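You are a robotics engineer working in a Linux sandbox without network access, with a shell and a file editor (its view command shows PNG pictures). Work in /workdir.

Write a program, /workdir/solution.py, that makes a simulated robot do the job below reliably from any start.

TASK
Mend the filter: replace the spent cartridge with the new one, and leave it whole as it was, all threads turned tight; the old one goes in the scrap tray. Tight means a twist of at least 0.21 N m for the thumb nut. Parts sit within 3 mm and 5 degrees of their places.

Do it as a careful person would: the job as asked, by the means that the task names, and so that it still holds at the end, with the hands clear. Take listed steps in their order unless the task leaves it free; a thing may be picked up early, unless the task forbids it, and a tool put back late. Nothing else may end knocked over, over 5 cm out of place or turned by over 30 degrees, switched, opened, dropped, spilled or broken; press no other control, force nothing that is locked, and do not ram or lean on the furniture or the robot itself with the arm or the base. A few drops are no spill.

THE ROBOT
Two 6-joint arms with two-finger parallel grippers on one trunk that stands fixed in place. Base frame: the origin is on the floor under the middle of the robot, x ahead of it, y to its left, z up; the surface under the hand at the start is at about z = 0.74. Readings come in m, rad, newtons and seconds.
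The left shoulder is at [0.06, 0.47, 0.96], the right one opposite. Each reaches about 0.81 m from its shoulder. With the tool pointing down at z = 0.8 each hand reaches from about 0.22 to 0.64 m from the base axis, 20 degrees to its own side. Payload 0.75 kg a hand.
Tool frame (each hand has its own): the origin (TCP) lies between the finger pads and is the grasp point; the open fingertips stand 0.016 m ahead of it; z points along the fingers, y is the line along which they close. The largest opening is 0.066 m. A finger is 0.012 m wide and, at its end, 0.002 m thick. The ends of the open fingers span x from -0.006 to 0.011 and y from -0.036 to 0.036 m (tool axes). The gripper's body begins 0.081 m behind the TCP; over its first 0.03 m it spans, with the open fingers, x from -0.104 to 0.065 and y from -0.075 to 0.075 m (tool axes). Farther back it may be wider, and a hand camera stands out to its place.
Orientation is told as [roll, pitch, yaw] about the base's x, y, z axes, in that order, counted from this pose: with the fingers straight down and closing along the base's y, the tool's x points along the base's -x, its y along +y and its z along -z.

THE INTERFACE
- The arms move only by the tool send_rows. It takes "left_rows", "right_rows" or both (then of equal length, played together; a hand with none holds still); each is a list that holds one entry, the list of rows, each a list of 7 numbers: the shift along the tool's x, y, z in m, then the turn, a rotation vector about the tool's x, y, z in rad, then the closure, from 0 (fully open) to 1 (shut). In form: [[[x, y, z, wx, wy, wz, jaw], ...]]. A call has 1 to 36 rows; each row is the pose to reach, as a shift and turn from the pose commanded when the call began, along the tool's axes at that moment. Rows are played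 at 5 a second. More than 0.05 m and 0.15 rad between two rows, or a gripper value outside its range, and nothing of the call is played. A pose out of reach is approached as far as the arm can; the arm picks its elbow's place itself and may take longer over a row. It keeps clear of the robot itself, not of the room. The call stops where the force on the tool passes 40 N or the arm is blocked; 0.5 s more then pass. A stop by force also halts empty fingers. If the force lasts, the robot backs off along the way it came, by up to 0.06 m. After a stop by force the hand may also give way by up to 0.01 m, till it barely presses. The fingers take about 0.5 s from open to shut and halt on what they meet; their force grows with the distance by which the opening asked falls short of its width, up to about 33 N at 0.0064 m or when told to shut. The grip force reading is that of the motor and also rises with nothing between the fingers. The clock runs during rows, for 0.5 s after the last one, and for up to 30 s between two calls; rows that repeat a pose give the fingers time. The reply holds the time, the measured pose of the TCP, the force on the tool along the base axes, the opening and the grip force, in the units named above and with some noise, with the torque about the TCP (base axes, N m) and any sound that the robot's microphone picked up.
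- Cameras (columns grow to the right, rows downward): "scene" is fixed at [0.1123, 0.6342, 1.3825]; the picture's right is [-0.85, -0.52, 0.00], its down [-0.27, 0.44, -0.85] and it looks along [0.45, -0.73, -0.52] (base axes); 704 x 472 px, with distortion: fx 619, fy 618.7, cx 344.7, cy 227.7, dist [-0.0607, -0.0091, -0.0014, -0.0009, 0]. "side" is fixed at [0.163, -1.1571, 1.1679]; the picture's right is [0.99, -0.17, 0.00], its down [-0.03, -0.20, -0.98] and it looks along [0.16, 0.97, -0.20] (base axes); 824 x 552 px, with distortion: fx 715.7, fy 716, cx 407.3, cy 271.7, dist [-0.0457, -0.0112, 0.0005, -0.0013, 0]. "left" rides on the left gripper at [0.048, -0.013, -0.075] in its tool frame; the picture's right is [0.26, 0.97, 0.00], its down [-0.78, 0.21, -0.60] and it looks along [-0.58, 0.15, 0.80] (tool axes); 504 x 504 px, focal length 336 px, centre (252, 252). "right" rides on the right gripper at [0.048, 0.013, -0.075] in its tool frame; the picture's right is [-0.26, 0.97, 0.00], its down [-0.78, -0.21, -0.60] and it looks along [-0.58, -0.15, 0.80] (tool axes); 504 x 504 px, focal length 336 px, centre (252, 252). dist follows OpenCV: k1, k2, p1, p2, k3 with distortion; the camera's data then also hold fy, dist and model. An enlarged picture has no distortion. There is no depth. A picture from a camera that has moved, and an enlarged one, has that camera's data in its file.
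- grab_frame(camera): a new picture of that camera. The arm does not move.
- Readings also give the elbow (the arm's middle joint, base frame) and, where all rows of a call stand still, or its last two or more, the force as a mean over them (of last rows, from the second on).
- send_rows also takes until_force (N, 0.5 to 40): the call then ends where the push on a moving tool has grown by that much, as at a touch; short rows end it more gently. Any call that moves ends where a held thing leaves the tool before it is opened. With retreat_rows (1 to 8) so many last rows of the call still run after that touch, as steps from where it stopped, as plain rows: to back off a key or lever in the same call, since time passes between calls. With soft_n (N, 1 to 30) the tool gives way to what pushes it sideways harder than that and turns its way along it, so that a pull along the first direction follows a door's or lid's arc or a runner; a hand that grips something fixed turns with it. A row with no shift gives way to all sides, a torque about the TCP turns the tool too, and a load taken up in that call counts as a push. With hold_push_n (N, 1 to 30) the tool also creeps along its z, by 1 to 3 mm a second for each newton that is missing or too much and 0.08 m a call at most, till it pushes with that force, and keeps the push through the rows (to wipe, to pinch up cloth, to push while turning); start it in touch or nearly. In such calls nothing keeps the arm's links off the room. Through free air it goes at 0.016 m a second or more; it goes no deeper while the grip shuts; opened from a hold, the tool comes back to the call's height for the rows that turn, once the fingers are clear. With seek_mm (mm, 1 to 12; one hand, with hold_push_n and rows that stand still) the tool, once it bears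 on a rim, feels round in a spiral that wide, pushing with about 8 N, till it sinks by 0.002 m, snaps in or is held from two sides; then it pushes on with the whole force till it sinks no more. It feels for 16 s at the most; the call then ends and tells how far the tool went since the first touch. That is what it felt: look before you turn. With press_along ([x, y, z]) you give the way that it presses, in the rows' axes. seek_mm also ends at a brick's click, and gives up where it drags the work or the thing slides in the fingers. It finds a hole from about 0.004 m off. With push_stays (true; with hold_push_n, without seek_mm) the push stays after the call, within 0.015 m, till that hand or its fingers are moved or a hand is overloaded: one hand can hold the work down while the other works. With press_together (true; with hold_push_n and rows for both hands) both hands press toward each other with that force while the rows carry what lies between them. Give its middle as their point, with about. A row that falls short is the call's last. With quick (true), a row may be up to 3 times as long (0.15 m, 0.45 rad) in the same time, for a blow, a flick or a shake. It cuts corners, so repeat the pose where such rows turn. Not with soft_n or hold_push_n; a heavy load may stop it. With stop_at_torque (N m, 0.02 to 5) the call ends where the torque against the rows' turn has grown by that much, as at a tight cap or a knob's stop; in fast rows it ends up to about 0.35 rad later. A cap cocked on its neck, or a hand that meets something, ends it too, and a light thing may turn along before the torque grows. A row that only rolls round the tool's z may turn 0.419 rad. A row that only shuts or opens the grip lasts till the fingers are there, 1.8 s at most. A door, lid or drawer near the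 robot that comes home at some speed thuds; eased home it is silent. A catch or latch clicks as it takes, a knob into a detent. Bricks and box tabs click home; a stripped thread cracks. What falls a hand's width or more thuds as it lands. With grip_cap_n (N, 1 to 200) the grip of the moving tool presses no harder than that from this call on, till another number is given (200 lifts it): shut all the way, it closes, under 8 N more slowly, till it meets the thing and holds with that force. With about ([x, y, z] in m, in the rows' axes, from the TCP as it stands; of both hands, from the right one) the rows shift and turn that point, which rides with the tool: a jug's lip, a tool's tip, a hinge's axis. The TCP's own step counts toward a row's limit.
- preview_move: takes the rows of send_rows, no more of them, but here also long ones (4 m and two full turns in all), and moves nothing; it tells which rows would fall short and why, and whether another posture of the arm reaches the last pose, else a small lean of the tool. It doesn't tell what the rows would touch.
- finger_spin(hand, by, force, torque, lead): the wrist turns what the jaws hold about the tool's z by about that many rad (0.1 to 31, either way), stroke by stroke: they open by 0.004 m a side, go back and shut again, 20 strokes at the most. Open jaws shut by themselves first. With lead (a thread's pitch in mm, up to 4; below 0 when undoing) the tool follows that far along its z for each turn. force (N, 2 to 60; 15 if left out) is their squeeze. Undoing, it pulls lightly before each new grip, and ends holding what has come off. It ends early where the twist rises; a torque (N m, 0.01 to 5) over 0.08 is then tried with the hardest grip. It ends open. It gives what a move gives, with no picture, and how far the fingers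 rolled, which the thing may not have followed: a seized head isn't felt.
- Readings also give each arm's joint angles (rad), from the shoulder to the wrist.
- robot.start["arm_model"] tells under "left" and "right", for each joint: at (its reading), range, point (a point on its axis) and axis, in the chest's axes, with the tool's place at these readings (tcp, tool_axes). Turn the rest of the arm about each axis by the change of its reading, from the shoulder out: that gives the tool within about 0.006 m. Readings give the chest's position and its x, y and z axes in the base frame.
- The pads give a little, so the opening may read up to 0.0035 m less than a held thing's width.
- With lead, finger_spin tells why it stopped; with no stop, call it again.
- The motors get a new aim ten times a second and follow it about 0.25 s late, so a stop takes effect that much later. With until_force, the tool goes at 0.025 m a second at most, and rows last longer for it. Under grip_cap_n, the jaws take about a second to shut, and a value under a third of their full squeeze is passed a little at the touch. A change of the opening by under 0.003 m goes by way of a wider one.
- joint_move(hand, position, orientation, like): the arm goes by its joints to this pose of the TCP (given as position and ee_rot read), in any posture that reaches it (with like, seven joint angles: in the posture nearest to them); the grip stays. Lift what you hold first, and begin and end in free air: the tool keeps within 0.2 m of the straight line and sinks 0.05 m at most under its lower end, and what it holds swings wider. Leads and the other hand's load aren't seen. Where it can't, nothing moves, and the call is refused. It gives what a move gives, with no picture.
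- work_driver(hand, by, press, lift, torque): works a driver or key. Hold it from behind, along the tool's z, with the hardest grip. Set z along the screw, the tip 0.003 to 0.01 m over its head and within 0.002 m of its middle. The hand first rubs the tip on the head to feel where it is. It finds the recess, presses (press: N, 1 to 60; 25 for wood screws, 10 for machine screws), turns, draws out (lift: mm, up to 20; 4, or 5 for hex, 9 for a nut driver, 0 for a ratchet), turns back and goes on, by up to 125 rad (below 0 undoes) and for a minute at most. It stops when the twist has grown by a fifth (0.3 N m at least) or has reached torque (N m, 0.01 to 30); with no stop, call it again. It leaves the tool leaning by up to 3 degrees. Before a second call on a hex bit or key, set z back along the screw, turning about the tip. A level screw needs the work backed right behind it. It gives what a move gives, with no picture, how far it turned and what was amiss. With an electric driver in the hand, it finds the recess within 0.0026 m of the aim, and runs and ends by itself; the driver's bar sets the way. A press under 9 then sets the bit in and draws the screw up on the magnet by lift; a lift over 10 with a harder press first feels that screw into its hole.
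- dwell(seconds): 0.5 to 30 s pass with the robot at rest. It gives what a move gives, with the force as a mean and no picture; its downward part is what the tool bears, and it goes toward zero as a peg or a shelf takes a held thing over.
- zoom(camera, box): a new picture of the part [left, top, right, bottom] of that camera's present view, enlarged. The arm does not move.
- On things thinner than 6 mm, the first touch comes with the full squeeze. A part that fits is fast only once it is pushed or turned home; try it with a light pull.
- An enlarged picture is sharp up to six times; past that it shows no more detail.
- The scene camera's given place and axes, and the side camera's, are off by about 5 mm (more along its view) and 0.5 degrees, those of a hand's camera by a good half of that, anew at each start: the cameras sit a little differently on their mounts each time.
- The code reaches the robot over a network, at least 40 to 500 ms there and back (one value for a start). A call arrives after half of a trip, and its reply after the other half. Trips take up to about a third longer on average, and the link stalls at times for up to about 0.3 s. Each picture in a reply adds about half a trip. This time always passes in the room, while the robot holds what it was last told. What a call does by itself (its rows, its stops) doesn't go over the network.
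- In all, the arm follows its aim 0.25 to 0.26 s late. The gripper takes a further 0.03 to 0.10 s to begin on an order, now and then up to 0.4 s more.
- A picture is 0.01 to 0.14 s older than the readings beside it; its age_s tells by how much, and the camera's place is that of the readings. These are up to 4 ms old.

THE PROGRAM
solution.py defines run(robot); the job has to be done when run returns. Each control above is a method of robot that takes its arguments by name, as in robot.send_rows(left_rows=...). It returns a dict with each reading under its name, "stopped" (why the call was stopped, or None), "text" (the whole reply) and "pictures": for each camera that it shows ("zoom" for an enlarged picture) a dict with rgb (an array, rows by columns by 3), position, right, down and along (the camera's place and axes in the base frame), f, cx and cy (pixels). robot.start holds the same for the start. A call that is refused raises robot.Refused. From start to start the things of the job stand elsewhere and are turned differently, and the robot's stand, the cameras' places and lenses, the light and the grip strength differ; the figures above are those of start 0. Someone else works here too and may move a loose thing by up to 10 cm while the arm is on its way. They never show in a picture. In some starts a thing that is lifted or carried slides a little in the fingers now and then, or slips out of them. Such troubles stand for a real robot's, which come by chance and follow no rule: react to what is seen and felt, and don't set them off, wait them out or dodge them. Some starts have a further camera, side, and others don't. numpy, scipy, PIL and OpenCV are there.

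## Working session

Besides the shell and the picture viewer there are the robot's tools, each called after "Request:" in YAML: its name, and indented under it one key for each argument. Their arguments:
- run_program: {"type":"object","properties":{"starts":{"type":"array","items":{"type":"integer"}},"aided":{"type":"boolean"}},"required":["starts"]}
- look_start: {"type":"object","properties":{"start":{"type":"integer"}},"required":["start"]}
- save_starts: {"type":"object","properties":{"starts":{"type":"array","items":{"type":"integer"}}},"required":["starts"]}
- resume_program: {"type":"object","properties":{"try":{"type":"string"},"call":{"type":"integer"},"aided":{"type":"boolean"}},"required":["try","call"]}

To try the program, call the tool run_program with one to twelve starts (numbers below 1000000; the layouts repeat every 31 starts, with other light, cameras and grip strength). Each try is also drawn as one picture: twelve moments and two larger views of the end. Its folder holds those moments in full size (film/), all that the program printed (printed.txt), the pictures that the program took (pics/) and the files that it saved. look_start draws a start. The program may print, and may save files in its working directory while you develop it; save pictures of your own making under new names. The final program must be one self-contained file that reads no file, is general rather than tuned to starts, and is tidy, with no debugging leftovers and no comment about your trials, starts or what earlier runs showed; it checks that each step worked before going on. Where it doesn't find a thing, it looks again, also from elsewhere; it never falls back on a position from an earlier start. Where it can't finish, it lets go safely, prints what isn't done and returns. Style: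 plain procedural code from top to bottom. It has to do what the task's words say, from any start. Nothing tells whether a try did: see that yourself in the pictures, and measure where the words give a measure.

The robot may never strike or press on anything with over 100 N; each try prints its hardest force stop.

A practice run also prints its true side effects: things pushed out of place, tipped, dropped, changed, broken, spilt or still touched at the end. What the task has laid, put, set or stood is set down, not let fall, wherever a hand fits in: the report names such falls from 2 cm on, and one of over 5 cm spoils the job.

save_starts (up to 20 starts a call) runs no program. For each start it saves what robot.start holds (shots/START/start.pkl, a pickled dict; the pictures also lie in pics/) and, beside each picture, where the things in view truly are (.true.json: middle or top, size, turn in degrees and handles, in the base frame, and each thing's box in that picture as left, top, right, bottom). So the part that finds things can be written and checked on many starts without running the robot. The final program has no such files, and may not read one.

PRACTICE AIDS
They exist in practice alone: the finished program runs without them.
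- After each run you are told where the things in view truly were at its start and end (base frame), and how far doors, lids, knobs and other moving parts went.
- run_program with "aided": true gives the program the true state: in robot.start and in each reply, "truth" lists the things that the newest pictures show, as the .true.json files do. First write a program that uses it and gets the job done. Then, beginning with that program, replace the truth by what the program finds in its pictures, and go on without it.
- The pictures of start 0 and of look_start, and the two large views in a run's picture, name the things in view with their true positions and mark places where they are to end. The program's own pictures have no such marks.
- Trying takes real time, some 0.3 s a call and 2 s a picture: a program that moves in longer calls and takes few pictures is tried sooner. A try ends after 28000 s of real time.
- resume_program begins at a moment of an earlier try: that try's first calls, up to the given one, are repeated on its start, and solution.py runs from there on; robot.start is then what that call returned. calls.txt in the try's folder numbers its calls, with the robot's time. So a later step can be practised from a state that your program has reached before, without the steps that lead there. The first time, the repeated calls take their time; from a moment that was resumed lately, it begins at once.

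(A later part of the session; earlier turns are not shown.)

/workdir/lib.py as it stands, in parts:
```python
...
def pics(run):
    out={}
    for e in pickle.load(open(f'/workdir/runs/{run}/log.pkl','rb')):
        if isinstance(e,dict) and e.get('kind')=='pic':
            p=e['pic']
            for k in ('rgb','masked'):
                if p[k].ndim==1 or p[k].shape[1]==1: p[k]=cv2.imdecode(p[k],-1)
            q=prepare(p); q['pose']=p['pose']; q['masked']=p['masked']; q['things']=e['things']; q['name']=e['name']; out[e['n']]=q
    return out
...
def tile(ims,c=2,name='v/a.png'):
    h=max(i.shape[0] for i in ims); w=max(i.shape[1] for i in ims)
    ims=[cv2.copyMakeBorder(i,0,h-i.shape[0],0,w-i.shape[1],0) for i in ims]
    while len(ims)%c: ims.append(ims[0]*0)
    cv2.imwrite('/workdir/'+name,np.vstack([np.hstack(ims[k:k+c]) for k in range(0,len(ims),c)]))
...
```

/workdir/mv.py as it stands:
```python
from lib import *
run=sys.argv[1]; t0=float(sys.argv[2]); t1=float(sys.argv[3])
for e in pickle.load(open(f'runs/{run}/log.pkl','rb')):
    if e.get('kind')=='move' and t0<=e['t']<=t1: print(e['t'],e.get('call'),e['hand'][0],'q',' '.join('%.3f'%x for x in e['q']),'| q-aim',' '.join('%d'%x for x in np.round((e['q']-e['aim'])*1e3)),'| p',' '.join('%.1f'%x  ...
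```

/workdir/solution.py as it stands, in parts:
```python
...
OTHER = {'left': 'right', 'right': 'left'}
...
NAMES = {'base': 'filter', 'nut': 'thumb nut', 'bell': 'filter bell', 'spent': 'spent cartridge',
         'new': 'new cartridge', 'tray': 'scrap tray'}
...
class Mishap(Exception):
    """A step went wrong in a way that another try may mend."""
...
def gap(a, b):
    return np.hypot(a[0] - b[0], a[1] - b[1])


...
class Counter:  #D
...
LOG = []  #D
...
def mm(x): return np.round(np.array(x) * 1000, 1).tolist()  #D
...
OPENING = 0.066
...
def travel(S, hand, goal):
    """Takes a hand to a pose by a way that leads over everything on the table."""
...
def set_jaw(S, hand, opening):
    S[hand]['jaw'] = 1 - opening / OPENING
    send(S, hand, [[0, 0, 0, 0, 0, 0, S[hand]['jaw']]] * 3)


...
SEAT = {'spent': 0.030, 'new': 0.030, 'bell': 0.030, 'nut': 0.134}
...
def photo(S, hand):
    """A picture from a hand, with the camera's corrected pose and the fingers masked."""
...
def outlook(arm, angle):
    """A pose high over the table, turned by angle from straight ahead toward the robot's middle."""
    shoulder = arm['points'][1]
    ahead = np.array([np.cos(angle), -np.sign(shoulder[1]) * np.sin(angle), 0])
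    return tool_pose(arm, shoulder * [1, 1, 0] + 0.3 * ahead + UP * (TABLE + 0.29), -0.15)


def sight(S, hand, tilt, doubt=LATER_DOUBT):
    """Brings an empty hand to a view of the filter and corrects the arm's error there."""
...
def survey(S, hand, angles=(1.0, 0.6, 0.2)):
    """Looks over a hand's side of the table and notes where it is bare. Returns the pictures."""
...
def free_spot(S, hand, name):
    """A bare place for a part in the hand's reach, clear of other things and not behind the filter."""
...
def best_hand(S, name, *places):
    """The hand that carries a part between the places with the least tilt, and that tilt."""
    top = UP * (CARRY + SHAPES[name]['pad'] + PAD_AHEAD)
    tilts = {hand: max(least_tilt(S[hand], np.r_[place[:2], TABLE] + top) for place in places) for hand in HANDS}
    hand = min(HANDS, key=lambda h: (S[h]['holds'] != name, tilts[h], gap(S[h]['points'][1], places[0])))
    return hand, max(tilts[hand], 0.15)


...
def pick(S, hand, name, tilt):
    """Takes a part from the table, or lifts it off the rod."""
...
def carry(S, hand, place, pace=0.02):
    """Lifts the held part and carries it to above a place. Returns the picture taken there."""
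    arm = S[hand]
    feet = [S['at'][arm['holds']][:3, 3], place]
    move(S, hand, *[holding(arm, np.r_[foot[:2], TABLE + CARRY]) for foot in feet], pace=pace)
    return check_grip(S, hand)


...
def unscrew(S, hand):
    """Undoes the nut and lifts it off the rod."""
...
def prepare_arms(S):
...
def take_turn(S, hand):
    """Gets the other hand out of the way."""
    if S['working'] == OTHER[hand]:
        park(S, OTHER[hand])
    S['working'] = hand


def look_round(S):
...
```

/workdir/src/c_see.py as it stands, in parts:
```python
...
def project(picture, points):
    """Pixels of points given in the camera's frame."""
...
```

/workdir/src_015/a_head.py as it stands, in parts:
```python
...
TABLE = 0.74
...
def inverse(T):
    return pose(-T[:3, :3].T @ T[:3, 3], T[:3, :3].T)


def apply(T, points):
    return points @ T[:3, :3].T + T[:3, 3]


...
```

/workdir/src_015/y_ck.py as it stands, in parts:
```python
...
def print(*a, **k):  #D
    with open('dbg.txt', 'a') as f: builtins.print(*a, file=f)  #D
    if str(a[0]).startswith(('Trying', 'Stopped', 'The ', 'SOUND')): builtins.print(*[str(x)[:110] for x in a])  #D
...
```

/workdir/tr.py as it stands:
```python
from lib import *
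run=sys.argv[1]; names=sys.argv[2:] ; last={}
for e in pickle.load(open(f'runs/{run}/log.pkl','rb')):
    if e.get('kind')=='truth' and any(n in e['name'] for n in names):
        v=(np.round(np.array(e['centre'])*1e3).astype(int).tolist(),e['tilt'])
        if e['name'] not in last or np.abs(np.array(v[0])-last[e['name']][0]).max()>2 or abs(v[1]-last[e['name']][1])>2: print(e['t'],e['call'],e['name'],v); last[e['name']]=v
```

```bash
cd /workdir && export OPENBLAS_NUM_THREADS=1; python3 - <<'E'
from lib import *
P=pics('018_start21')
ims=[]
for n,box in ((47,(0,0,170,170)),(50,(70,230,200,360)),(53,(270,215,400,345))):
    x0,y0,x1,y1=box; ims.append(cv2.resize(P[n]['rgb'][y0:y1,x0:x1,::-1],(600,600),interpolation=cv2.INTER_CUBIC))
P=pics('018_start1')
print([(k,p['name']) for k,p in P.items() if 8<k<30])
for k,p in P.items():
    if p['name'] in('mishap','on rod?') and len(ims)<6: ims.append(cv2.resize(p['rgb'][:,:,::-1],(600,600),interpolation=cv2.INTER_CUBIC))
tile(ims,3)
E
python3 mv.py 018_start1 125 146 | cut -c1-200; python3 tr.py 018_start1 nut
```

```text
[(9, 'survey'), (10, 'survey'), (11, 'survey'), (12, 'survey'), (13, 'survey'), (14, 'locate'), (15, 'locate'), (16, 'mishap'), (17, 'locate'), (18, 'on rod?'), (19, 'survey'), (20, 'survey'), (21, 'survey'), (22, 'survey'), (23, 'survey'), (24, 'survey'), (25, 'survey'), (26, 'survey'), (27, 'survey'), (28, 'survey'), (29, 'survey')]
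126.1 71 r q 0.874 0.916 0.609 -0.002 1.593 -2.745 | q-aim 0 29 21 -1 -11 -3 | p 431.5 -23.6 910.8 | F 6 9 1 w 0.0291 
127.7 72 r q 0.874 0.909 0.634 -0.002 1.569 -2.744 | q-aim -1 26 -3 0 8 -1 | p 432.0 -23.1 907.5 | F 4 4 5 w 0.0290 
129.0 73 r q 0.874 0.908 0.643 -0.001 1.558 -2.744 | q-aim -1 25 7 0 -3 -1 | p 432.3 -22.9 905.0 | F 5 6 2 w 0.0459 
132.5 74 r q 0.874 0.907 0.648 -0.000 1.561 2.747 | q-aim 0 25 11 1 0 -3 | p 431.2 -23.8 904.1 | F -2 -3 -1 w 0.0459 
134.3 75 r q 0.874 0.907 0.648 -0.000 1.561 2.749 | q-aim -1 25 11 0 0 -1 | p 431.3 -23.9 904.1 | F -1 -1 -0 w 0.0289 
137.7 76 r q 0.874 0.906 0.641 -0.003 1.553 -2.744 | q-aim -1 23 4 -2 -8 6 | p 433.7 -21.9 907.1 | F 5 6 0 w 0.0303 
139.7 77 r q 0.873 0.914 0.583 -0.002 1.600 -2.747 | q-aim 0 25 -2 2 4 -4 | p 434.0 -21.2 919.7 | F 3 2 1 w 0.0303 
142.4 78 r q 0.874 0.918 0.548 -0.005 1.634 -2.742 | q-aim 0 21 7 0 0 0 | p 433.7 -22.1 927.6 | F 4 4 1 w 0.0222 stopped in row 7 (right hand): the held thing left the tool;
144.3 80 r q 0.874 0.918 0.550 -0.004 1.634 -2.742 | q-aim 0 20 9 1 0 0 | p 433.6 -22.2 927.5 | F 2 3 1 w 0.0656 
145.8 81 r q 0.873 0.915 0.510 -0.003 1.665 -2.742 | q-aim 0 26 -7 1 9 0 | p 433.8 -22.0 941.3 | F 2 1 1 w 0.0656 
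1.5 1 thumb nut ([433, -30, 884], 0)
71.0 47 thumb nut ([433, -30, 887], 0)
104.8 62 thumb nut ([433, -30, 890], 0)
126.1 71 thumb nut ([433, -31, 895], 0)
127.7 72 thumb nut ([433, -30, 892], 0)
139.7 77 thumb nut ([433, -30, 907], 1)
142.4 78 thumb nut ([430, -33, 896], 28)
```

View /workdir/v/a.png

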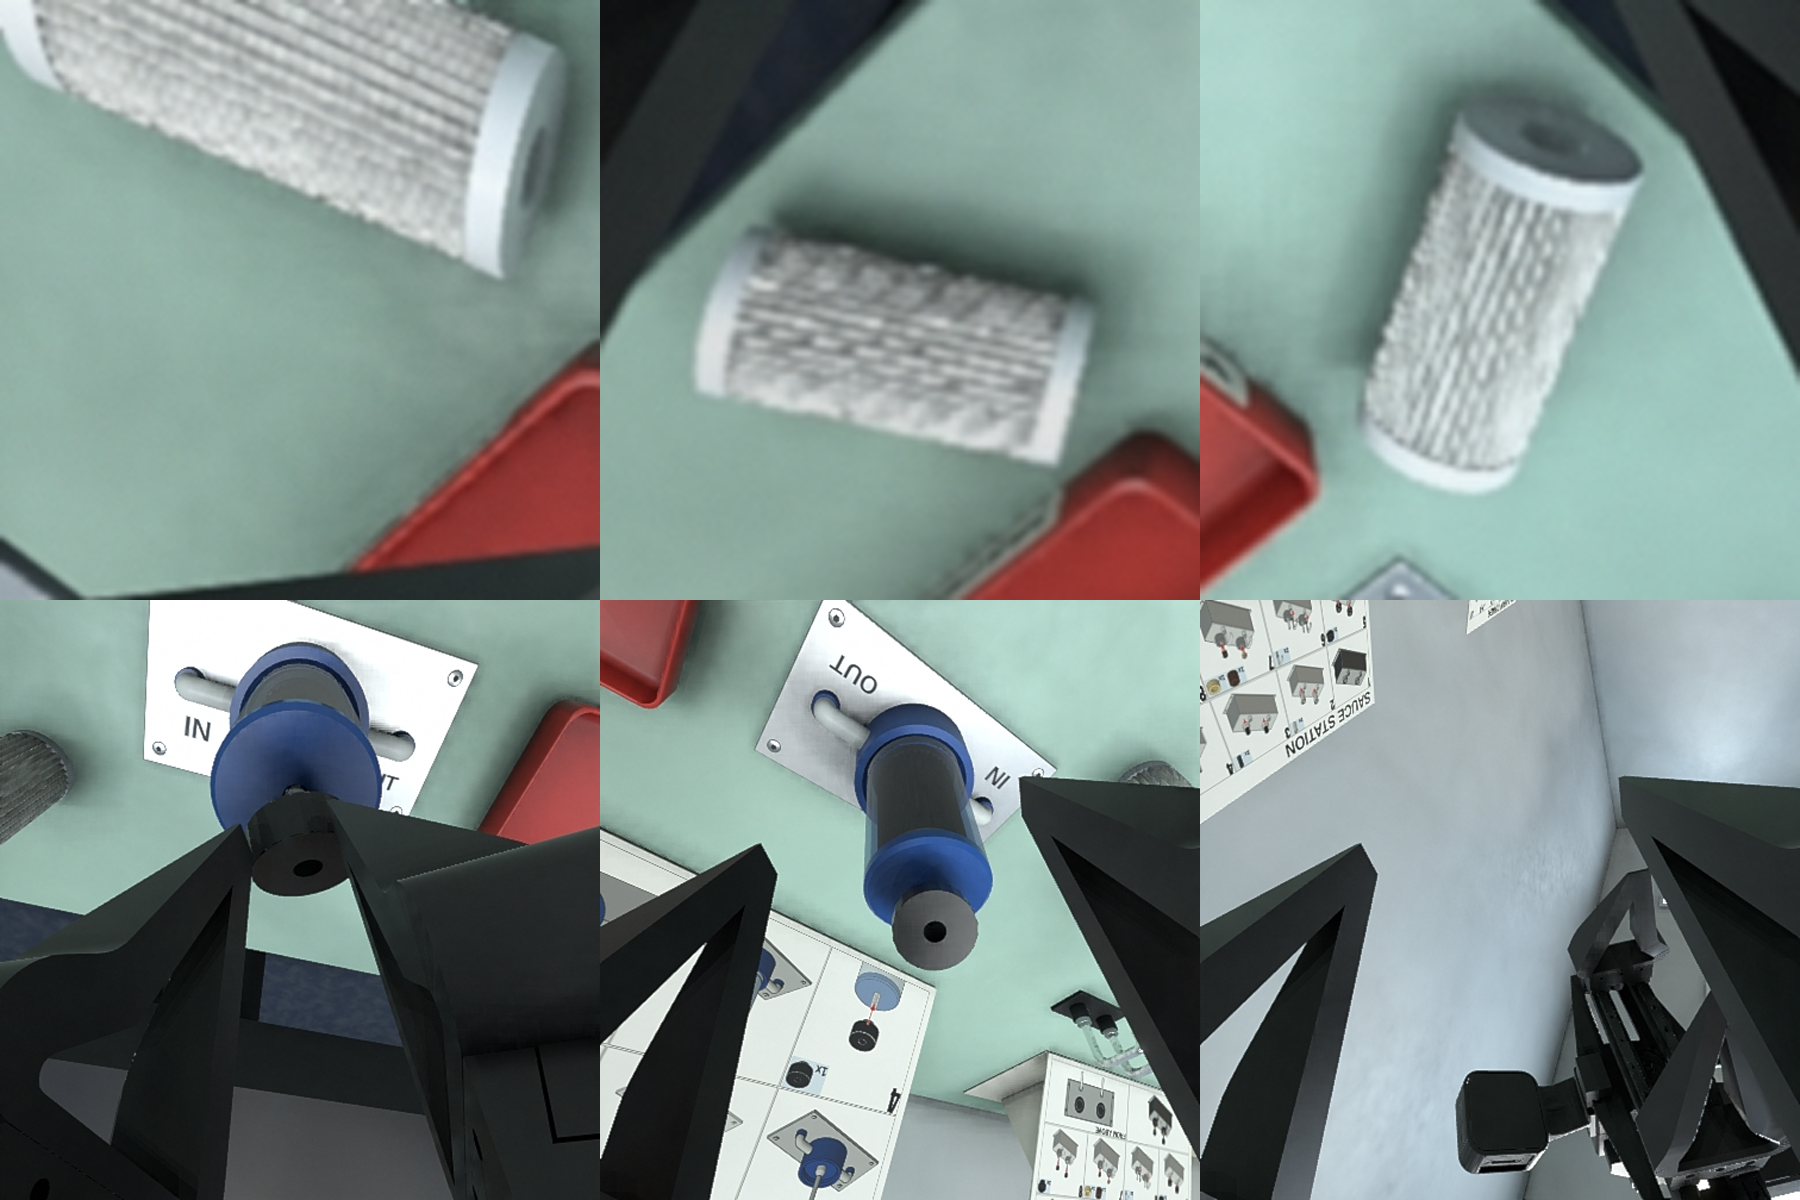

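```bash
cd /workdir && export OPENBLAS_NUM_THREADS=1; cp -r src src_018 && cp solution.py solution_018.py && cat mk.sh && cat > exp8.py <<'E'

send_ = send
def send(S, hand, rows, **options):
    if S.get('drop') is not None and len(rows) > 12:
        k = int(S['drop'] * (len(rows) - 3)); S['drop'] = None
        rows = [list(r) for r in rows]
        for r in rows[k:]: r[6] = 0.0
        S[hand]['jaw'] = 0.0
        send_(S, hand, rows[:k + 3], **options)
        raise Mishap('dropped')
    return send_(S, hand, rows, **options)
show_ = show
def show(S, picture, name):
    show_(S, picture, name); LOG[-1]['truth'] = S['robot'].last_truth
class Counter2(Counter):
    def __getattr__(self, name):
        f = Counter.__getattr__(self, name)
        def call(**k):
            r = f(**k); self.last_truth = r.get('truth', []); return r
        return call
def run(robot):
    robot = Counter2(robot); robot.last_truth = []
    S = {'robot': robot, 'at': {}, 'working': None, 'lost': None, 'nut height': SEAT['nut'],
         'mounted': {name: SEAT[name] for name in ('spent', 'bell', 'nut')}}
    rng = np.random.default_rng(int(abs(robot.start['left_position'][0]) * 1e4))
    try:
        prepare_arms(S); look_round(S)
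        foot = S['at']['base'][:3, 3]
        for name in ('nut', 'bell', 'spent', 'new'):
            if name in ('nut', 'bell'):
                hand = best_hand(S, name, foot)[0]; take_turn(S, hand); survey(S, hand); place = free_spot(S, hand, name)
            elif name == 'spent':
                place = S['at']['tray'][:3, 3]; hand = best_hand(S, name, foot, place)[0]; take_turn(S, hand)
            else:
                place = foot; hand = best_hand(S, name, foot, S['at']['new'][:3, 3])[0]; take_turn(S, hand)
            if name == 'nut': unscrew(S, hand)
            else: pick(S, hand, name, best_hand(S, name, S['at'][name][:3, 3], place)[1])
            arm = S[hand]
            S['drop'] = rng.uniform(0.35, 0.9)
            try:
                carry(S, hand, place, pace=0.02 if name == 'new' else 0.012)
                send_(S, hand, [[0, 0, 0, 0, 0, 0, 0.0]] * 3); arm['jaw'] = 0.0; S['drop'] = None
            except Mishap as m: pass
            arm['holds'] = None
            set_jaw(S, hand, OPENING)
            show(S, photo(S, hand), 'dropped ' + name)
            S['at'].pop(name)
            sight(S, hand, 0.15)
            out = None
            for h in (hand, OTHER[hand]):
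                take_turn(S, h)
                for angle in (1.0, 0.6):
                    travel(S, h, outlook(S[h], angle)); show(S, photo(S, h), 'after ' + name)
                    out = next((t for t in robot.last_truth if t['name'] == NAMES[name]), out)
            print('The', name, out and (mm(np.array(out['centre']) - foot), out['tilt'], out['yaw']))
            if out and name in ('nut', 'bell') and gap(out['centre'], foot) < 0.02 and out['centre'][2] > 0.8: break
    except (Mishap, Unfinished) as e: print('Stopped', e)
    finally: pickle.dump(LOG, open('log.pkl', 'wb'))
E
./mk.sh exp8.py && python3 mock.py 0 2>&1 | tail
```

```text
#!/bin/bash
cd /workdir; cat src/a_head.py src/y_ck.py src/z_dbg.py src/b_arm.py src/c_see.py src/d_shapes.py src/e_look.py src/f_hand.py src/g_job.py "$@" > solution.py; python3 -m py_compile solution.py
end t 242 {'base': [0.0, 0.0, 0.0], 'new': [-84.0, 91.0, 122.0], 'tray': [-10.0, -215.0, 0.0], 'spent': [-7.0, -144.0, 175.0], 'bell': [-2.0, 142.0, 174.0], 'nut': [-1.0, 130.0, 175.0]}
```

Request:
run_program:
  starts: [0,2,3,5,7,8,9,10,13,18,19,23]
  aided: true

```text
start 0: the program ran to its end; ended at 278 s after 173 calls; force stops 0; side effects: wf spent on the floor; wf nut on the floor; wf spent was dropped, not set down; picture: runs/019_start0/film.png
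truly, at the start (base frame, m): new cartridge middle [0.347, 0.113, 0.787], turned -116.0 degrees; filter bell middle [0.433, 0.02, 0.822], turned -90.0 degrees; thumb nut middle [0.433, 0.02, 0.884], turned -90.0 degrees; spent cartridge middle [0.433, 0.02, 0.817], turned -90.0 degrees; scrap top [0.423, -0.195, 0.744], turned -90.0 degrees; scrap tray middle [0.423, -0.195, 0.754], turned -90.0 degrees; plunger knob middle [0.353, 0.375, 0.752], turned -90.0 degrees
truly, at the end (base frame, m): new cartridge middle [0.346, 0.115, 0.787], turned -116.0 degrees; filter bell middle [0.435, 0.147, 0.792], turned -83.0 degrees; thumb nut middle [0.071, 0.366, 0.015], turned -58.0 degrees; spent cartridge middle [0.213, -0.423, 0.023], turned 45.0 degrees; scrap top [0.422, -0.212, 0.744], turned -87.0 degrees; plunger knob middle [0.353, 0.375, 0.752], turned -90.0 degrees; locking collar middle [0.448, 0.375, 0.751], turned -90.0 degrees; plunger knob middle [0.353, 0.47, 0.752], turned -90.0 degrees; scrap tray middle [0.422, -0.212, 0.754], turned -87.0 degrees; locking collar middle [0.448, 0.47, 0.751], turned -90.0 degrees; spout middle [0.552, 0.387, 0.787], turned -90.0 degrees; spout middle [0.552, 0.443, 0.787], turned -90.0 degrees; cane sugar box middle [0.348, -0.562, 0.755], turned 3.0 degrees; spout holder middle [0.578, 0.415, 0.752], turned -90.0 degrees; shipping label middle [0.531, -0.542, 0.815], turned -90.0 degrees; label feeder middle [0.564, -0.542, 0.777], turned -90.0 degrees
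SOUND thud 142.9
SOUND thud 144.1
SOUND thud 190.0
SOUND thud 227.6
SOUND thud, thud, thud 228.9

start 2: the program ran to its end; ended at 243 s after 131 calls; force stops 0; side effects: wf spent was dropped, not set down; picture: runs/019_start2/film.png
truly, at the start (base frame, m): new cartridge middle [0.303, 0.061, 0.787], turned -25.0 degrees; filter bell middle [0.433, 0.07, 0.822], turned -90.0 degrees; thumb nut middle [0.433, 0.07, 0.884], turned -90.0 degrees; spent cartridge middle [0.433, 0.07, 0.817], turned -90.0 degrees; scrap top [0.423, -0.145, 0.744], turned -90.0 degrees; scrap tray middle [0.423, -0.145, 0.754], turned -90.0 degrees
truly, at the end (base frame, m): new cartridge middle [0.303, 0.061, 0.787], turned -25.0 degrees; filter bell middle [0.434, 0.258, 0.785], turned 54.0 degrees; thumb nut middle [0.432, 0.215, 0.755], turned -179.0 degrees; spent cartridge middle [0.433, 0.07, 0.817], turned -91.0 degrees; scrap top [0.423, -0.145, 0.744], turned -90.0 degrees; plunger knob middle [0.353, 0.425, 0.752], turned -90.0 degrees; locking collar middle [0.448, 0.425, 0.751], turned -90.0 degrees; scrap tray middle [0.423, -0.145, 0.754], turned -90.0 degrees; plunger knob middle [0.353, 0.52, 0.752], turned -90.0 degrees; spout middle [0.552, 0.437, 0.787], turned -90.0 degrees; locking collar middle [0.448, 0.52, 0.751], turned -90.0 degrees; spout middle [0.552, 0.493, 0.787], turned -90.0 degrees; leaflet middle [0.787, 0.099, 0.873], turned -94.0 degrees; spout holder middle [0.578, 0.465, 0.752], turned -90.0 degrees
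SOUND thud 151.8
SOUND thud 202.0
SOUND thud 243.1
Stopped the spent cartridge has left the fingers

start 3: the program ran to its end; ended at 279 s after 170 calls; force stops 0; side effects: wf spent was dropped, not set down; wf cartridge was dropped, not set down; wf bell was dropped, not set down; picture: runs/019_start3/film.png
truly, at the start (base frame, m): new cartridge middle [0.508, 0.156, 0.787], turned -46.0 degrees; filter bell middle [0.433, 0.02, 0.822], turned -90.0 degrees; thumb nut middle [0.433, 0.02, 0.884], turned -90.0 degrees; spent cartridge middle [0.433, 0.02, 0.817], turned -90.0 degrees; scrap top [0.423, -0.195, 0.744], turned -90.0 degrees; scrap tray middle [0.423, -0.195, 0.754], turned -90.0 degrees; plunger knob middle [0.353, 0.375, 0.752], turned -90.0 degrees
truly, at the end (base frame, m): new cartridge middle [0.545, 0.075, 0.763], turned -122.0 degrees; filter bell middle [0.387, 0.204, 0.792], turned -111.0 degrees; thumb nut middle [0.368, 0.09, 0.755], turned 166.0 degrees; spent cartridge middle [0.387, -0.236, 0.78], turned 165.0 degrees; scrap top [0.423, -0.198, 0.744], turned -90.0 degrees; plunger knob middle [0.353, 0.375, 0.752], turned -90.0 degrees; plunger knob middle [0.353, 0.47, 0.752], turned -90.0 degrees; locking collar middle [0.448, 0.375, 0.751], turned -90.0 degrees; scrap tray middle [0.423, -0.198, 0.754], turned -90.0 degrees; locking collar middle [0.448, 0.47, 0.751], turned -90.0 degrees; spout middle [0.552, 0.387, 0.787], turned -90.0 degrees; spout middle [0.552, 0.443, 0.787], turned -90.0 degrees; spout holder middle [0.578, 0.415, 0.752], turned -90.0 degrees; cane sugar box middle [0.348, -0.562, 0.755], turned 3.0 degrees; shipping label middle [0.531, -0.542, 0.815], turned -90.0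 degrees
SOUND thud 147.5
SOUND thud 192.9
SOUND thud 227.6
SOUND thud 262.1

start 5: the program ran to its end; ended at 256 s after 166 calls; force stops 0; side effects: wf spent was dropped, not set down; picture: runs/019_start5/film.png
truly, at the start (base frame, m): new cartridge middle [0.449, 0.383, 0.787], turned 120.0 degrees; filter bell middle [0.433, 0.12, 0.822], turned -90.0 degrees; thumb nut middle [0.433, 0.12, 0.884], turned -90.0 degrees; spent cartridge middle [0.433, 0.12, 0.817], turned -90.0 degrees; scrap top [0.423, -0.095, 0.744], turned -90.0 degrees; scrap tray middle [0.423, -0.095, 0.754], turned -90.0 degrees; plunger knob middle [0.353, 0.475, 0.752], turned -90.0 degrees; locking collar middle [0.448, 0.475, 0.751], turned -90.0 degrees; spout middle [0.552, 0.487, 0.787], turned -90.0 degrees; spout middle [0.552, 0.543, 0.787], turned -90.0 degrees; plunger knob middle [0.353, 0.57, 0.752], turned -90.0 degrees; locking collar middle [0.448, 0.57, 0.751], turned -90.0 degrees; leaflet middle [0.713, 0.194, 0.873], turned -84.0 degrees; spout holder middle [0.578, 0.515, 0.752], turned -90.0 degrees
truly, at the end (base frame, m): new cartridge middle [0.444, 0.29, 0.787], turned 109.0 degrees; filter bell middle [0.272, 0.223, 0.769], turned -120.0 degrees; thumb nut middle [0.306, 0.06, 0.75], turned 76.0 degrees; spent cartridge middle [0.423, -0.088, 0.767], turned 180.0 degrees; scrap top [0.423, -0.098, 0.744], turned -90.0 degrees; plunger knob middle [0.353, 0.475, 0.752], turned -90.0 degrees; locking collar middle [0.448, 0.475, 0.751], turned -90.0 degrees; cane sugar box middle [0.348, -0.462, 0.755], turned 3.0 degrees; shipping label middle [0.531, -0.442, 0.815], turned -90.0 degrees; spout middle [0.552, 0.487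, 0.787], turned -90.0 degrees; scrap tray middle [0.423, -0.098, 0.754], turned -90.0 degrees; plunger knob middle [0.353, 0.57, 0.752], turned -90.0 degrees; locking collar middle [0.448, 0.57, 0.751], turned -90.0 degrees; spout middle [0.552, 0.543, 0.787], turned -90.0 degrees; drip coffee box middle [0.348, -0.557, 0.761], turned -2.0 degrees; label feeder middle [0.564, -0.442, 0.777], turned -90.0 degrees
SOUND thud 126.2
SOUND thud 203.8
SOUND thud 240.6

start 7: the program ran to its end; ended at 135 s after 76 calls; force stops 0; side effects: wf nut is still touched; picture: runs/019_start7/film.png
truly, at the start (base frame, m): new cartridge middle [0.486, 0.23, 0.787], turned -64.0 degrees; filter bell middle [0.483, 0.07, 0.822], turned -90.0 degrees; thumb nut middle [0.483, 0.07, 0.884], turned -90.0 degrees; spent cartridge middle [0.483, 0.07, 0.817], turned -90.0 degrees; scrap top [0.473, -0.145, 0.744], turned -90.0 degrees; scrap tray middle [0.473, -0.145, 0.754], turned -90.0 degrees
truly, at the end (base frame, m): new cartridge middle [0.486, 0.23, 0.787], turned -64.0 degrees; filter bell middle [0.483, 0.07, 0.822], turned -90.0 degrees; thumb nut middle [0.483, 0.07, 0.892], turned -95.0 degrees; spent cartridge middle [0.483, 0.07, 0.817], turned -90.0 degrees; scrap top [0.473, -0.145, 0.744], turned -90.0 degrees; scrap tray middle [0.473, -0.145, 0.754], turned -90.0 degrees; leaflet middle [0.796, 0.043, 0.873], turned -96.0 degrees; cane sugar box middle [0.398, -0.512, 0.755], turned 3.0 degrees; shipping label middle [0.581, -0.492, 0.815], turned -90.0 degrees; locking collar middle [0.498, 0.425, 0.751], turned -90.0 degrees; plunger knob middle [0.403, 0.425, 0.752], turned -90.0 degrees; spout middle [0.602, 0.437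, 0.787], turned -90.0 degrees; drip coffee box middle [0.398, -0.607, 0.761], turned -2.0 degrees; label feeder middle [0.614, -0.492, 0.777], turned -90.0 degrees; spout holder middle [0.628, 0.465, 0.752], turned -90.0 degrees; spout middle [0.602, 0.493, 0.787], turned -90.0 degrees
Stopped stopped in row 7 (left hand): the held thing left the tool; the commanded pose is now the measured one

start 8: the program ran to its end; ended at 257 s after 166 calls; force stops 0; side effects: wf nut on the floor; wf spent was dropped, not set down; picture: runs/019_start8/film.png
truly, at the start (base frame, m): new cartridge middle [0.301, 0.159, 0.787], turned -8.0 degrees; filter bell middle [0.433, 0.07, 0.822], turned -90.0 degrees; thumb nut middle [0.433, 0.07, 0.884], turned -90.0 degrees; spent cartridge middle [0.433, 0.07, 0.817], turned -90.0 degrees; scrap top [0.423, -0.145, 0.744], turned -90.0 degrees; scrap tray middle [0.423, -0.145, 0.754], turned -90.0 degrees; plunger knob middle [0.353, 0.425, 0.752], turned -90.0 degrees; locking collar middle [0.448, 0.425, 0.751], turned -90.0 degrees
truly, at the end (base frame, m): new cartridge middle [0.294, 0.156, 0.787], turned -9.0 degrees; filter bell middle [0.35, 0.166, 0.769], turned -178.0 degrees; thumb nut middle [0.019, 0.575, 0.015], turned -73.0 degrees; spent cartridge middle [0.43, -0.169, 0.778], turned -126.0 degrees; scrap top [0.423, -0.147, 0.744], turned -90.0 degrees; plunger knob middle [0.353, 0.425, 0.752], turned -90.0 degrees; locking collar middle [0.448, 0.425, 0.751], turned -90.0 degrees; plunger knob middle [0.353, 0.52, 0.752], turned -90.0 degrees; scrap tray middle [0.423, -0.147, 0.754], turned -90.0 degrees; cane sugar box middle [0.348, -0.512, 0.755], turned 3.0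 degrees; spout middle [0.552, 0.437, 0.787], turned -90.0 degrees; locking collar middle [0.448, 0.52, 0.751], turned -90.0 degrees; shipping label middle [0.531, -0.492, 0.815], turned -90.0 degrees; spout middle [0.552, 0.493, 0.787], turned -90.0 degrees; spout holder middle [0.578, 0.465, 0.752], turned -90.0 degrees; label feeder middle [0.564, -0.492, 0.777], turned -90.0 degrees
SOUND thud 129.8
SOUND thud, thud 130.9
SOUND thud 207.4
SOUND thud 240.8

start 9: the program ran to its end; ended at 344 s after 172 calls; force stops 0; side effects: wf spent was dropped, not set down; picture: runs/019_start9/film.png
truly, at the start (base frame, m): new cartridge middle [0.416, 0.219, 0.787], turned 23.0 degrees; filter bell middle [0.433, 0.02, 0.822], turned -90.0 degrees; thumb nut middle [0.433, 0.02, 0.884], turned -90.0 degrees; spent cartridge middle [0.433, 0.02, 0.817], turned -90.0 degrees; scrap top [0.423, -0.195, 0.744], turned -90.0 degrees; scrap tray middle [0.423, -0.195, 0.754], turned -90.0 degrees; plunger knob middle [0.353, 0.375, 0.752], turned -90.0 degrees; locking collar middle [0.448, 0.375, 0.751], turned -90.0 degrees; spout middle [0.552, 0.387, 0.787], turned -90.0 degrees; leaflet middle [0.705, -0.067, 0.873], turned -95.0 degrees; plunger knob middle [0.353, 0.47, 0.752], turned -90.0 degrees
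truly, at the end (base frame, m): new cartridge middle [0.401, 0.219, 0.763], turned 13.0 degrees; filter bell middle [0.347, 0.083, 0.792], turned -93.0 degrees; thumb nut middle [0.176, -0.047, 0.061], turned 75.0 degrees; spent cartridge middle [0.413, -0.233, 0.767], turned 6.0 degrees; scrap top [0.425, -0.21, 0.744], turned -89.0 degrees; plunger knob middle [0.353, 0.375, 0.752], turned -90.0 degrees; locking collar middle [0.448, 0.375, 0.751], turned -90.0 degrees; plunger knob middle [0.353, 0.47, 0.752], turned -90.0 degrees; scrap tray middle [0.425, -0.21, 0.754], turned -89.0 degrees; locking collar middle [0.448, 0.47, 0.751], turned -90.0 degrees; spout middle [0.552, 0.387, 0.787], turned -90.0 degrees; spout middle [0.552, 0.443, 0.787], turned -90.0 degrees; cane sugar box middle [0.348, -0.562, 0.755], turned 3.0 degrees; shipping label middle [0.531, -0.542, 0.815], turned -90.0 degrees; spout holder middle [0.578, 0.415, 0.752], turned -90.0 degrees; label feeder middle [0.564, -0.542, 0.777], turned -90.0 degrees
SOUND thud, thud 172.7
SOUND thud 228.5
SOUND thud 277.6
SOUND thud 321.6

start 10: the program ran to its end; ended at 256 s after 164 calls; force stops 0; side effects: wf spent was dropped, not set down; picture: runs/019_start10/film.png
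truly, at the start (base frame, m): new cartridge middle [0.365, 0.227, 0.787], turned 73.0 degrees; filter bell middle [0.433, 0.12, 0.822], turned -90.0 degrees; thumb nut middle [0.433, 0.12, 0.884], turned -90.0 degrees; spent cartridge middle [0.433, 0.12, 0.817], turned -90.0 degrees; scrap top [0.423, -0.095, 0.744], turned -90.0 degrees; scrap tray middle [0.423, -0.095, 0.754], turned -90.0 degrees; plunger knob middle [0.353, 0.475, 0.752], turned -90.0 degrees; locking collar middle [0.448, 0.475, 0.751], turned -90.0 degrees; leaflet middle [0.644, 0.055, 0.873], turned -90.0 degrees; spout middle [0.552, 0.487, 0.787], turned -90.0 degrees
truly, at the end (base frame, m): new cartridge middle [0.364, 0.229, 0.787], turned 70.0 degrees; filter bell middle [0.431, 0.298, 0.792], turned -70.0 degrees; thumb nut middle [0.43, 0.229, 0.75], turned 172.0 degrees; spent cartridge middle [0.284, -0.033, 0.763], turned -160.0 degrees; scrap top [0.422, -0.13, 0.744], turned -91.0 degrees; cane sugar box middle [0.348, -0.462, 0.755], turned 3.0 degrees; plunger knob middle [0.353, 0.475, 0.752], turned -90.0 degrees; shipping label middle [0.531, -0.442, 0.815], turned -90.0 degrees; locking collar middle [0.448, 0.475, 0.751], turned -90.0 degrees; drip coffee box middle [0.348, -0.557, 0.761], turned -2.0 degrees; scrap tray middle [0.422, -0.13, 0.754], turned -91.0 degrees; plunger knob middle [0.353, 0.57, 0.752], turned -90.0 degrees; label feeder middle [0.564, -0.442, 0.777], turned -90.0 degrees; spout middle [0.552, 0.487, 0.787], turned -90.0 degrees; cocoa tin middle [0.468, -0.567, 0.76], turned -90.0 degrees; locking collar middle [0.448, 0.57, 0.751], turned -90.0 degrees
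truly, parts that move: brown carton left bottom flap turns from 90 (shut) to 0 (open) degrees: 0 at the start, 0 to 0 on the way, 0 at the end; brown carton left wall turns from 90 (shut) to 0 (open) degrees: 2 at the start, 2 to 2 on the way, 2 at the end
SOUND thud 129.2
SOUND thud 171.8
SOUND thud 207.9
SOUND thud 240.4

start 13: the program ran to its end; ended at 279 s after 163 calls; force stops 0; side effects: wf bell on the floor; wf spent was dropped, not set down; wf cartridge was dropped, not set down; wf bell was dropped, not set down; picture: runs/019_start13/film.png
truly, at the start (base frame, m): new cartridge middle [0.367, 0.301, 0.787], turned 40.0 degrees; filter bell middle [0.433, 0.12, 0.822], turned -90.0 degrees; thumb nut middle [0.433, 0.12, 0.884], turned -90.0 degrees; spent cartridge middle [0.433, 0.12, 0.817], turned -90.0 degrees; scrap top [0.423, -0.095, 0.744], turned -90.0 degrees; scrap tray middle [0.423, -0.095, 0.754], turned -90.0 degrees
truly, at the end (base frame, m): new cartridge middle [0.369, 0.302, 0.787], turned 41.0 degrees; filter bell middle [0.073, 0.266, 0.029], turned -98.0 degrees; thumb nut middle [0.34, 0.068, 0.75], turned 144.0 degrees; spent cartridge middle [0.47, -0.192, 0.781], turned 24.0 degrees; scrap top [0.422, -0.094, 0.744], turned -90.0 degrees; plunger knob middle [0.353, 0.475, 0.752], turned -90.0 degrees; cane sugar box middle [0.348, -0.462, 0.755], turned 3.0 degrees; locking collar middle [0.448, 0.475, 0.751], turned -90.0 degrees; shipping label middle [0.531, -0.442, 0.815], turned -90.0 degrees; scrap tray middle [0.422, -0.094, 0.754], turned -90.0 degrees; plunger knob middle [0.353, 0.57, 0.752], turned -90.0 degrees; spout middle [0.552, 0.487, 0.787], turned -90.0 degrees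; drip coffee box middle [0.348, -0.557, 0.761], turned -2.0 degrees; locking collar middle [0.448, 0.57, 0.751], turned -90.0 degrees; label feeder middle [0.564, -0.442, 0.777], turned -90.0 degrees; spout middle [0.552, 0.543, 0.787], turned -90.0 degrees
SOUND thud 136.5
SOUND thud 183.2
SOUND thud 184.5
SOUND thud 222.1
SOUND thud 260.6

start 18: the program ran to its end; ended at 261 s after 166 calls; force stops 0; side effects: wf nut on the floor; wf spent was dropped, not set down; picture: runs/019_start18/film.png
truly, at the start (base frame, m): new cartridge middle [0.281, 0.051, 0.787], turned 34.0 degrees; filter bell middle [0.383, -0.08, 0.822], turned -90.0 degrees; thumb nut middle [0.383, -0.08, 0.884], turned -90.0 degrees; spent cartridge middle [0.383, -0.08, 0.817], turned -90.0 degrees; scrap top [0.373, -0.295, 0.744], turned -90.0 degrees; scrap tray middle [0.373, -0.295, 0.754], turned -90.0 degrees; plunger knob middle [0.303, 0.275, 0.752], turned -90.0 degrees; locking collar middle [0.398, 0.275, 0.751], turned -90.0 degrees; spout middle [0.502, 0.287, 0.787], turned -90.0 degrees
truly, at the end (base frame, m): new cartridge middle [0.279, 0.05, 0.787], turned 34.0 degrees; filter bell middle [0.265, -0.071, 0.769], turned -67.0 degrees; thumb nut middle [-0.274, -0.277, 0.015], turned -15.0 degrees; spent cartridge middle [0.378, -0.334, 0.767], turned -180.0 degrees; scrap top [0.374, -0.317, 0.744], turned -89.0 degrees; plunger knob middle [0.303, 0.275, 0.752], turned -90.0 degrees; plunger knob middle [0.303, 0.37, 0.752], turned -90.0 degrees; scrap tray middle [0.374, -0.317, 0.754], turned -89.0 degrees; locking collar middle [0.398, 0.275, 0.751], turned -90.0 degrees; locking collar middle [0.398, 0.37, 0.751], turned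 -90.0 degrees; spout middle [0.502, 0.287, 0.787], turned -90.0 degrees; spout middle [0.502, 0.343, 0.787], turned -90.0 degrees; spout holder middle [0.528, 0.315, 0.752], turned -90.0 degrees; shipping label middle [0.481, -0.642, 0.815], turned -90.0 degrees; cane sugar box middle [0.298, -0.662, 0.755], turned 3.0 degrees
SOUND thud 129.8
SOUND thud 130.9
SOUND thud 244.2

start 19: the program ran to its end; ended at 246 s after 160 calls; force stops 0; side effects: wf spent was dropped, not set down; wf cartridge was dropped, not set down; wf bell was dropped, not set down; picture: runs/019_start19/film.png
truly, at the start (base frame, m): new cartridge middle [0.332, 0.075, 0.787], turned 86.0 degrees; filter bell middle [0.383, -0.08, 0.822], turned -90.0 degrees; thumb nut middle [0.383, -0.08, 0.884], turned -90.0 degrees; spent cartridge middle [0.383, -0.08, 0.817], turned -90.0 degrees; scrap top [0.373, -0.295, 0.744], turned -90.0 degrees; scrap tray middle [0.373, -0.295, 0.754], turned -90.0 degrees; leaflet middle [0.617, -0.075, 0.873], turned -91.0 degrees; plunger knob middle [0.303, 0.275, 0.752], turned -90.0 degrees; locking collar middle [0.398, 0.275, 0.751], turned -90.0 degrees; spout middle [0.502, 0.287, 0.787], turned -90.0 degrees; shipping label middle [0.481, -0.642, 0.815], turned -90.0 degrees; plunger knob middle [0.303, 0.37, 0.752], turned -90.0 degrees
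truly, at the end (base frame, m): new cartridge middle [0.304, -0.078, 0.763], turned 161.0 degrees; filter bell middle [0.364, -0.212, 0.769], turned 92.0 degrees; thumb nut middle [0.056, -0.157, 0.062], turned 93.0 degrees; spent cartridge middle [0.205, -0.157, 0.763], turned -176.0 degrees; scrap top [0.373, -0.319, 0.744], turned -88.0 degrees; plunger knob middle [0.303, 0.275, 0.752], turned -90.0 degrees; plunger knob middle [0.303, 0.37, 0.752], turned -90.0 degrees; scrap tray middle [0.373, -0.319, 0.754], turned -88.0 degrees; locking collar middle [0.398, 0.275, 0.751], turned -90.0 degrees; locking collar middle [0.398, 0.37, 0.751], turned -90.0 degrees; spout middle [0.502, 0.287, 0.787], turned -90.0 degrees; spout middle [0.502, 0.343, 0.787], turned -90.0 degrees; spout holder middle [0.528, 0.315, 0.752], turned -90.0 degrees; shipping label middle [0.481, -0.642, 0.815], turned -90.0 degrees; cane sugar box middle [0.298, -0.662, 0.755], turned 3.0 degrees; leaflet middle [0.617, -0.075, 0.873], turned -91.0 degrees
SOUND thud 124.1
SOUND thud 125.3
SOUND thud 198.6
SOUND thud 230.9

start 23: the program ran to its end; ended at 302 s after 164 calls; force stops 0; side effects: wf spent was dropped, not set down; picture: runs/019_start23/film.png
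truly, at the start (base frame, m): new cartridge middle [0.454, 0.131, 0.787], turned -180.0 degrees; filter bell middle [0.433, -0.03, 0.822], turned -90.0 degrees; thumb nut middle [0.433, -0.03, 0.884], turned -90.0 degrees; spent cartridge middle [0.433, -0.03, 0.817], turned -90.0 degrees; scrap top [0.423, -0.245, 0.744], turned -90.0 degrees; scrap tray middle [0.423, -0.245, 0.754], turned -90.0 degrees; plunger knob middle [0.353, 0.325, 0.752], turned -90.0 degrees
truly, at the end (base frame, m): new cartridge middle [0.503, 0.152, 0.763], turned 152.0 degrees; filter bell middle [0.287, -0.121, 0.769], turned -55.0 degrees; thumb nut middle [0.325, 0.029, 0.75], turned 174.0 degrees; spent cartridge middle [0.403, -0.291, 0.767], turned -1.0 degrees; scrap top [0.423, -0.29, 0.744], turned -89.0 degrees; plunger knob middle [0.353, 0.325, 0.752], turned -90.0 degrees; plunger knob middle [0.353, 0.42, 0.752], turned -90.0 degrees; scrap tray middle [0.423, -0.29, 0.754], turned -89.0 degrees; locking collar middle [0.448, 0.325, 0.751], turned -90.0 degrees; locking collar middle [0.448, 0.42, 0.751], turned -90.0 degrees; spout middle [0.552, 0.337, 0.787], turned -90.0 degrees; spout middle [0.552, 0.393, 0.787], turned -90.0 degrees; spout holder middle [0.578, 0.365, 0.752], turned -90.0 degrees; cane sugar box middle [0.348, -0.612, 0.755], turned 3.0 degrees; shipping label middle [0.531, -0.592, 0.815], turned -90.0 degrees
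SOUND thud 149.7
SOUND thud 199.6
SOUND thud 241.9
SOUND thud 281.8
```

```bash
cd /workdir && export OPENBLAS_NUM_THREADS=1; sed -i "s/q\['name'\]=e\['name'\]; out/q['name']=e['name']; q['truth']=e.get('truth',[]); out/" lib.py && python3 - <<'E'
from lib import *
cases=[]
for d in sorted(glob.glob('runs/019_*')):
    P=pics(d[5:])
    for name in ('nut','bell','spent','new'):
        ps=[p for p in P.values() if p['name']=='after '+name]
        if not ps: continue
        t=[t for p in ps for t in p['truth'] if t['name']==NAMES[name]]
        base=ps[0]['things']['base'][:3,3]
        tb=[t for p in P.values() for t in p['truth'] if t['name']=='filter bell'][0]['centre']
        off=base-np.r_[tb[:2],TABLE]
        t=t[-1] if t else None
        print(d[9:],name,t and (mm(np.array(t['centre'])-np.r_[tb[:2],TABLE]),t['tilt'],t['yaw']),'seen in',sum(any(x['name']==NAMES[name] for x in p['truth']) for p in ps), 'off',mm(off[:2]))
        if t and t['centre'][2]>0.7: cases.append(dict(run=d[5:],name=name,truth=t,centre=np.array(t['centre'])+off,pics=[{k:v for k,v in p.items() if k!='image'} for p in ps], first=[{k:v for k,v in p.items() if k!='image'} for p in P.values() if p['name']=='survey'][:6]))
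pickle.dump(cases,open('cases.pkl','wb'))
ims=[]
for c in cases:
    best=None
    for p in c['pics']:
        q=apply(inverse(p['pose']),c['centre']); uv=project(p,q)
        if (uv>50).all() and (uv<454).all():
            x,y=uv.astype(int); m=p['masked'][y-50:y+50,x-50:x+50].mean()+q[2]
            if best is None or m<best[0]: best=(m,p,x,y)
    if best:
        m,p,x,y=best; w=45 if c['name']=='nut' else 85
        im=cv2.copyMakeBorder(p['rgb'][:,:,::-1],100,100,100,100,0)[y+100-w:y+100+w,x+100-w:x+100+w]
        im=cv2.resize(im,(230,230),interpolation=cv2.INTER_CUBIC); cv2.putText(im,'%s %s %d'%(c['run'][9:],c['name'],c['truth']['tilt']),(3,16),0,0.55,(0,0,255),2); ims.append(im)
tile(ims,8)
E
```

```text
start0 nut ([-362.0, 346.0, -725.0], 90, -58.0) seen in 4 off [12.8, 6.6]
start0 bell ([2.0, 127.0, 52.0], 0, -83.0) seen in 4 off [12.8, 6.6]
start0 spent ([-220.0, -443.0, -717.0], 90, 45.0) seen in 4 off [12.8, 6.6]
start0 new ([-87.0, 95.0, 47.0], 0, -116.0) seen in 4 off [12.8, 6.6]
start10 nut ([-3.0, 109.0, 10.0], 0, 172.0) seen in 4 off [14.6, 22.0]
start10 bell ([-2.0, 178.0, 52.0], 0, -70.0) seen in 4 off [14.6, 22.0]
start10 spent ([-149.0, -153.0, 23.0], 90, -160.0) seen in 4 off [14.6, 22.0]
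start10 new ([-69.0, 109.0, 47.0], 0, 70.0) seen in 4 off [14.6, 22.0]
start13 nut ([-93.0, -52.0, 10.0], 0, 144.0) seen in 4 off [-1.5, -6.3]
start13 bell ([-360.0, 146.0, -711.0], 90, -98.0) seen in 4 off [-1.5, -6.3]
start13 spent ([37.0, -312.0, 41.0], 63, 24.0) seen in 4 off [-1.5, -6.3]
start13 new ([-64.0, 182.0, 47.0], 0, 41.0) seen in 4 off [-1.5, -6.3]
start18 nut ([-657.0, -197.0, -725.0], 90, -15.0) seen in 4 off [14.3, 5.6]
start18 bell ([-118.0, 9.0, 29.0], 90, -67.0) seen in 4 off [14.3, 5.6]
start18 spent ([-5.0, -254.0, 27.0], 90, -180.0) seen in 4 off [14.3, 5.6]
start18 new ([-104.0, 130.0, 47.0], 0, 34.0) seen in 4 off [14.3, 5.6]
start19 nut ([-327.0, -77.0, -678.0], 90, 93.0) seen in 4 off [-1.6, 5.6]
start19 bell ([-17.0, -104.0, 29.0], 90, 89.0) seen in 4 off [-1.6, 5.6]
start19 spent ([-157.0, -75.0, 23.0], 90, 4.0) seen in 4 off [-1.6, 5.6]
start19 new ([-79.0, 2.0, 23.0], 90, 161.0) seen in 4 off [-1.6, 5.6]
start2 nut ([-1.0, 150.0, 15.0], 90, -179.0) seen in 4 off [1.4, -14.9]
start2 bell ([1.0, 188.0, 45.0], 112, 54.0) seen in 4 off [1.4, -14.9]
start23 nut ([-108.0, 59.0, 10.0], 0, 174.0) seen in 4 off [16.3, -14.5]
start23 bell ([-146.0, -91.0, 29.0], 90, -55.0) seen in 4 off [16.3, -14.5]
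start23 spent ([-30.0, -261.0, 27.0], 90, -1.0) seen in 4 off [16.3, -14.5]
start23 new ([70.0, 182.0, 23.0], 90, 152.0) seen in 4 off [16.3, -14.5]
start3 nut ([-61.0, 100.0, 10.0], 0, 152.0) seen in 4 off [7.6, -28.9]
start3 bell ([-46.0, 184.0, 52.0], 0, -111.0) seen in 4 off [7.6, -28.9]
start3 spent ([-46.0, -256.0, 40.0], 108, 165.0) seen in 4 off [7.6, -28.9]
start3 new ([112.0, 55.0, 23.0], 90, -122.0) seen in 4 off [7.6, -28.9]
start5 nut ([-127.0, -60.0, 10.0], 180, 76.0) seen in 4 off [-22.5, -15.0]
start5 bell ([-161.0, 103.0, 29.0], 90, -120.0) seen in 4 off [-22.5, -15.0]
start5 spent ([-10.0, -208.0, 27.0], 90, 180.0) seen in 4 off [-22.5, -15.0]
start5 new ([11.0, 170.0, 47.0], 0, 109.0) seen in 4 off [-22.5, -15.0]
start8 nut ([-414.0, 505.0, -725.0], 90, -73.0) seen in 4 off [-6.8, 0.6]
start8 bell ([-83.0, 96.0, 29.0], 90, -178.0) seen in 4 off [-6.8, 0.6]
start8 spent ([-3.0, -239.0, 38.0], 75, -126.0) seen in 4 off [-6.8, 0.6]
start8 new ([-139.0, 86.0, 47.0], 0, -9.0) seen in 4 off [-6.8, 0.6]
start9 nut ([-257.0, -67.0, -679.0], 90, 75.0) seen in 4 off [19.0, 3.5]
start9 bell ([-86.0, 63.0, 52.0], 0, -93.0) seen in 4 off [19.0, 3.5]
start9 spent ([-20.0, -253.0, 27.0], 90, 6.0) seen in 4 off [19.0, 3.5]
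start9 new ([-32.0, 199.0, 23.0], 90, 13.0) seen in 4 off [19.0, 3.5]
```

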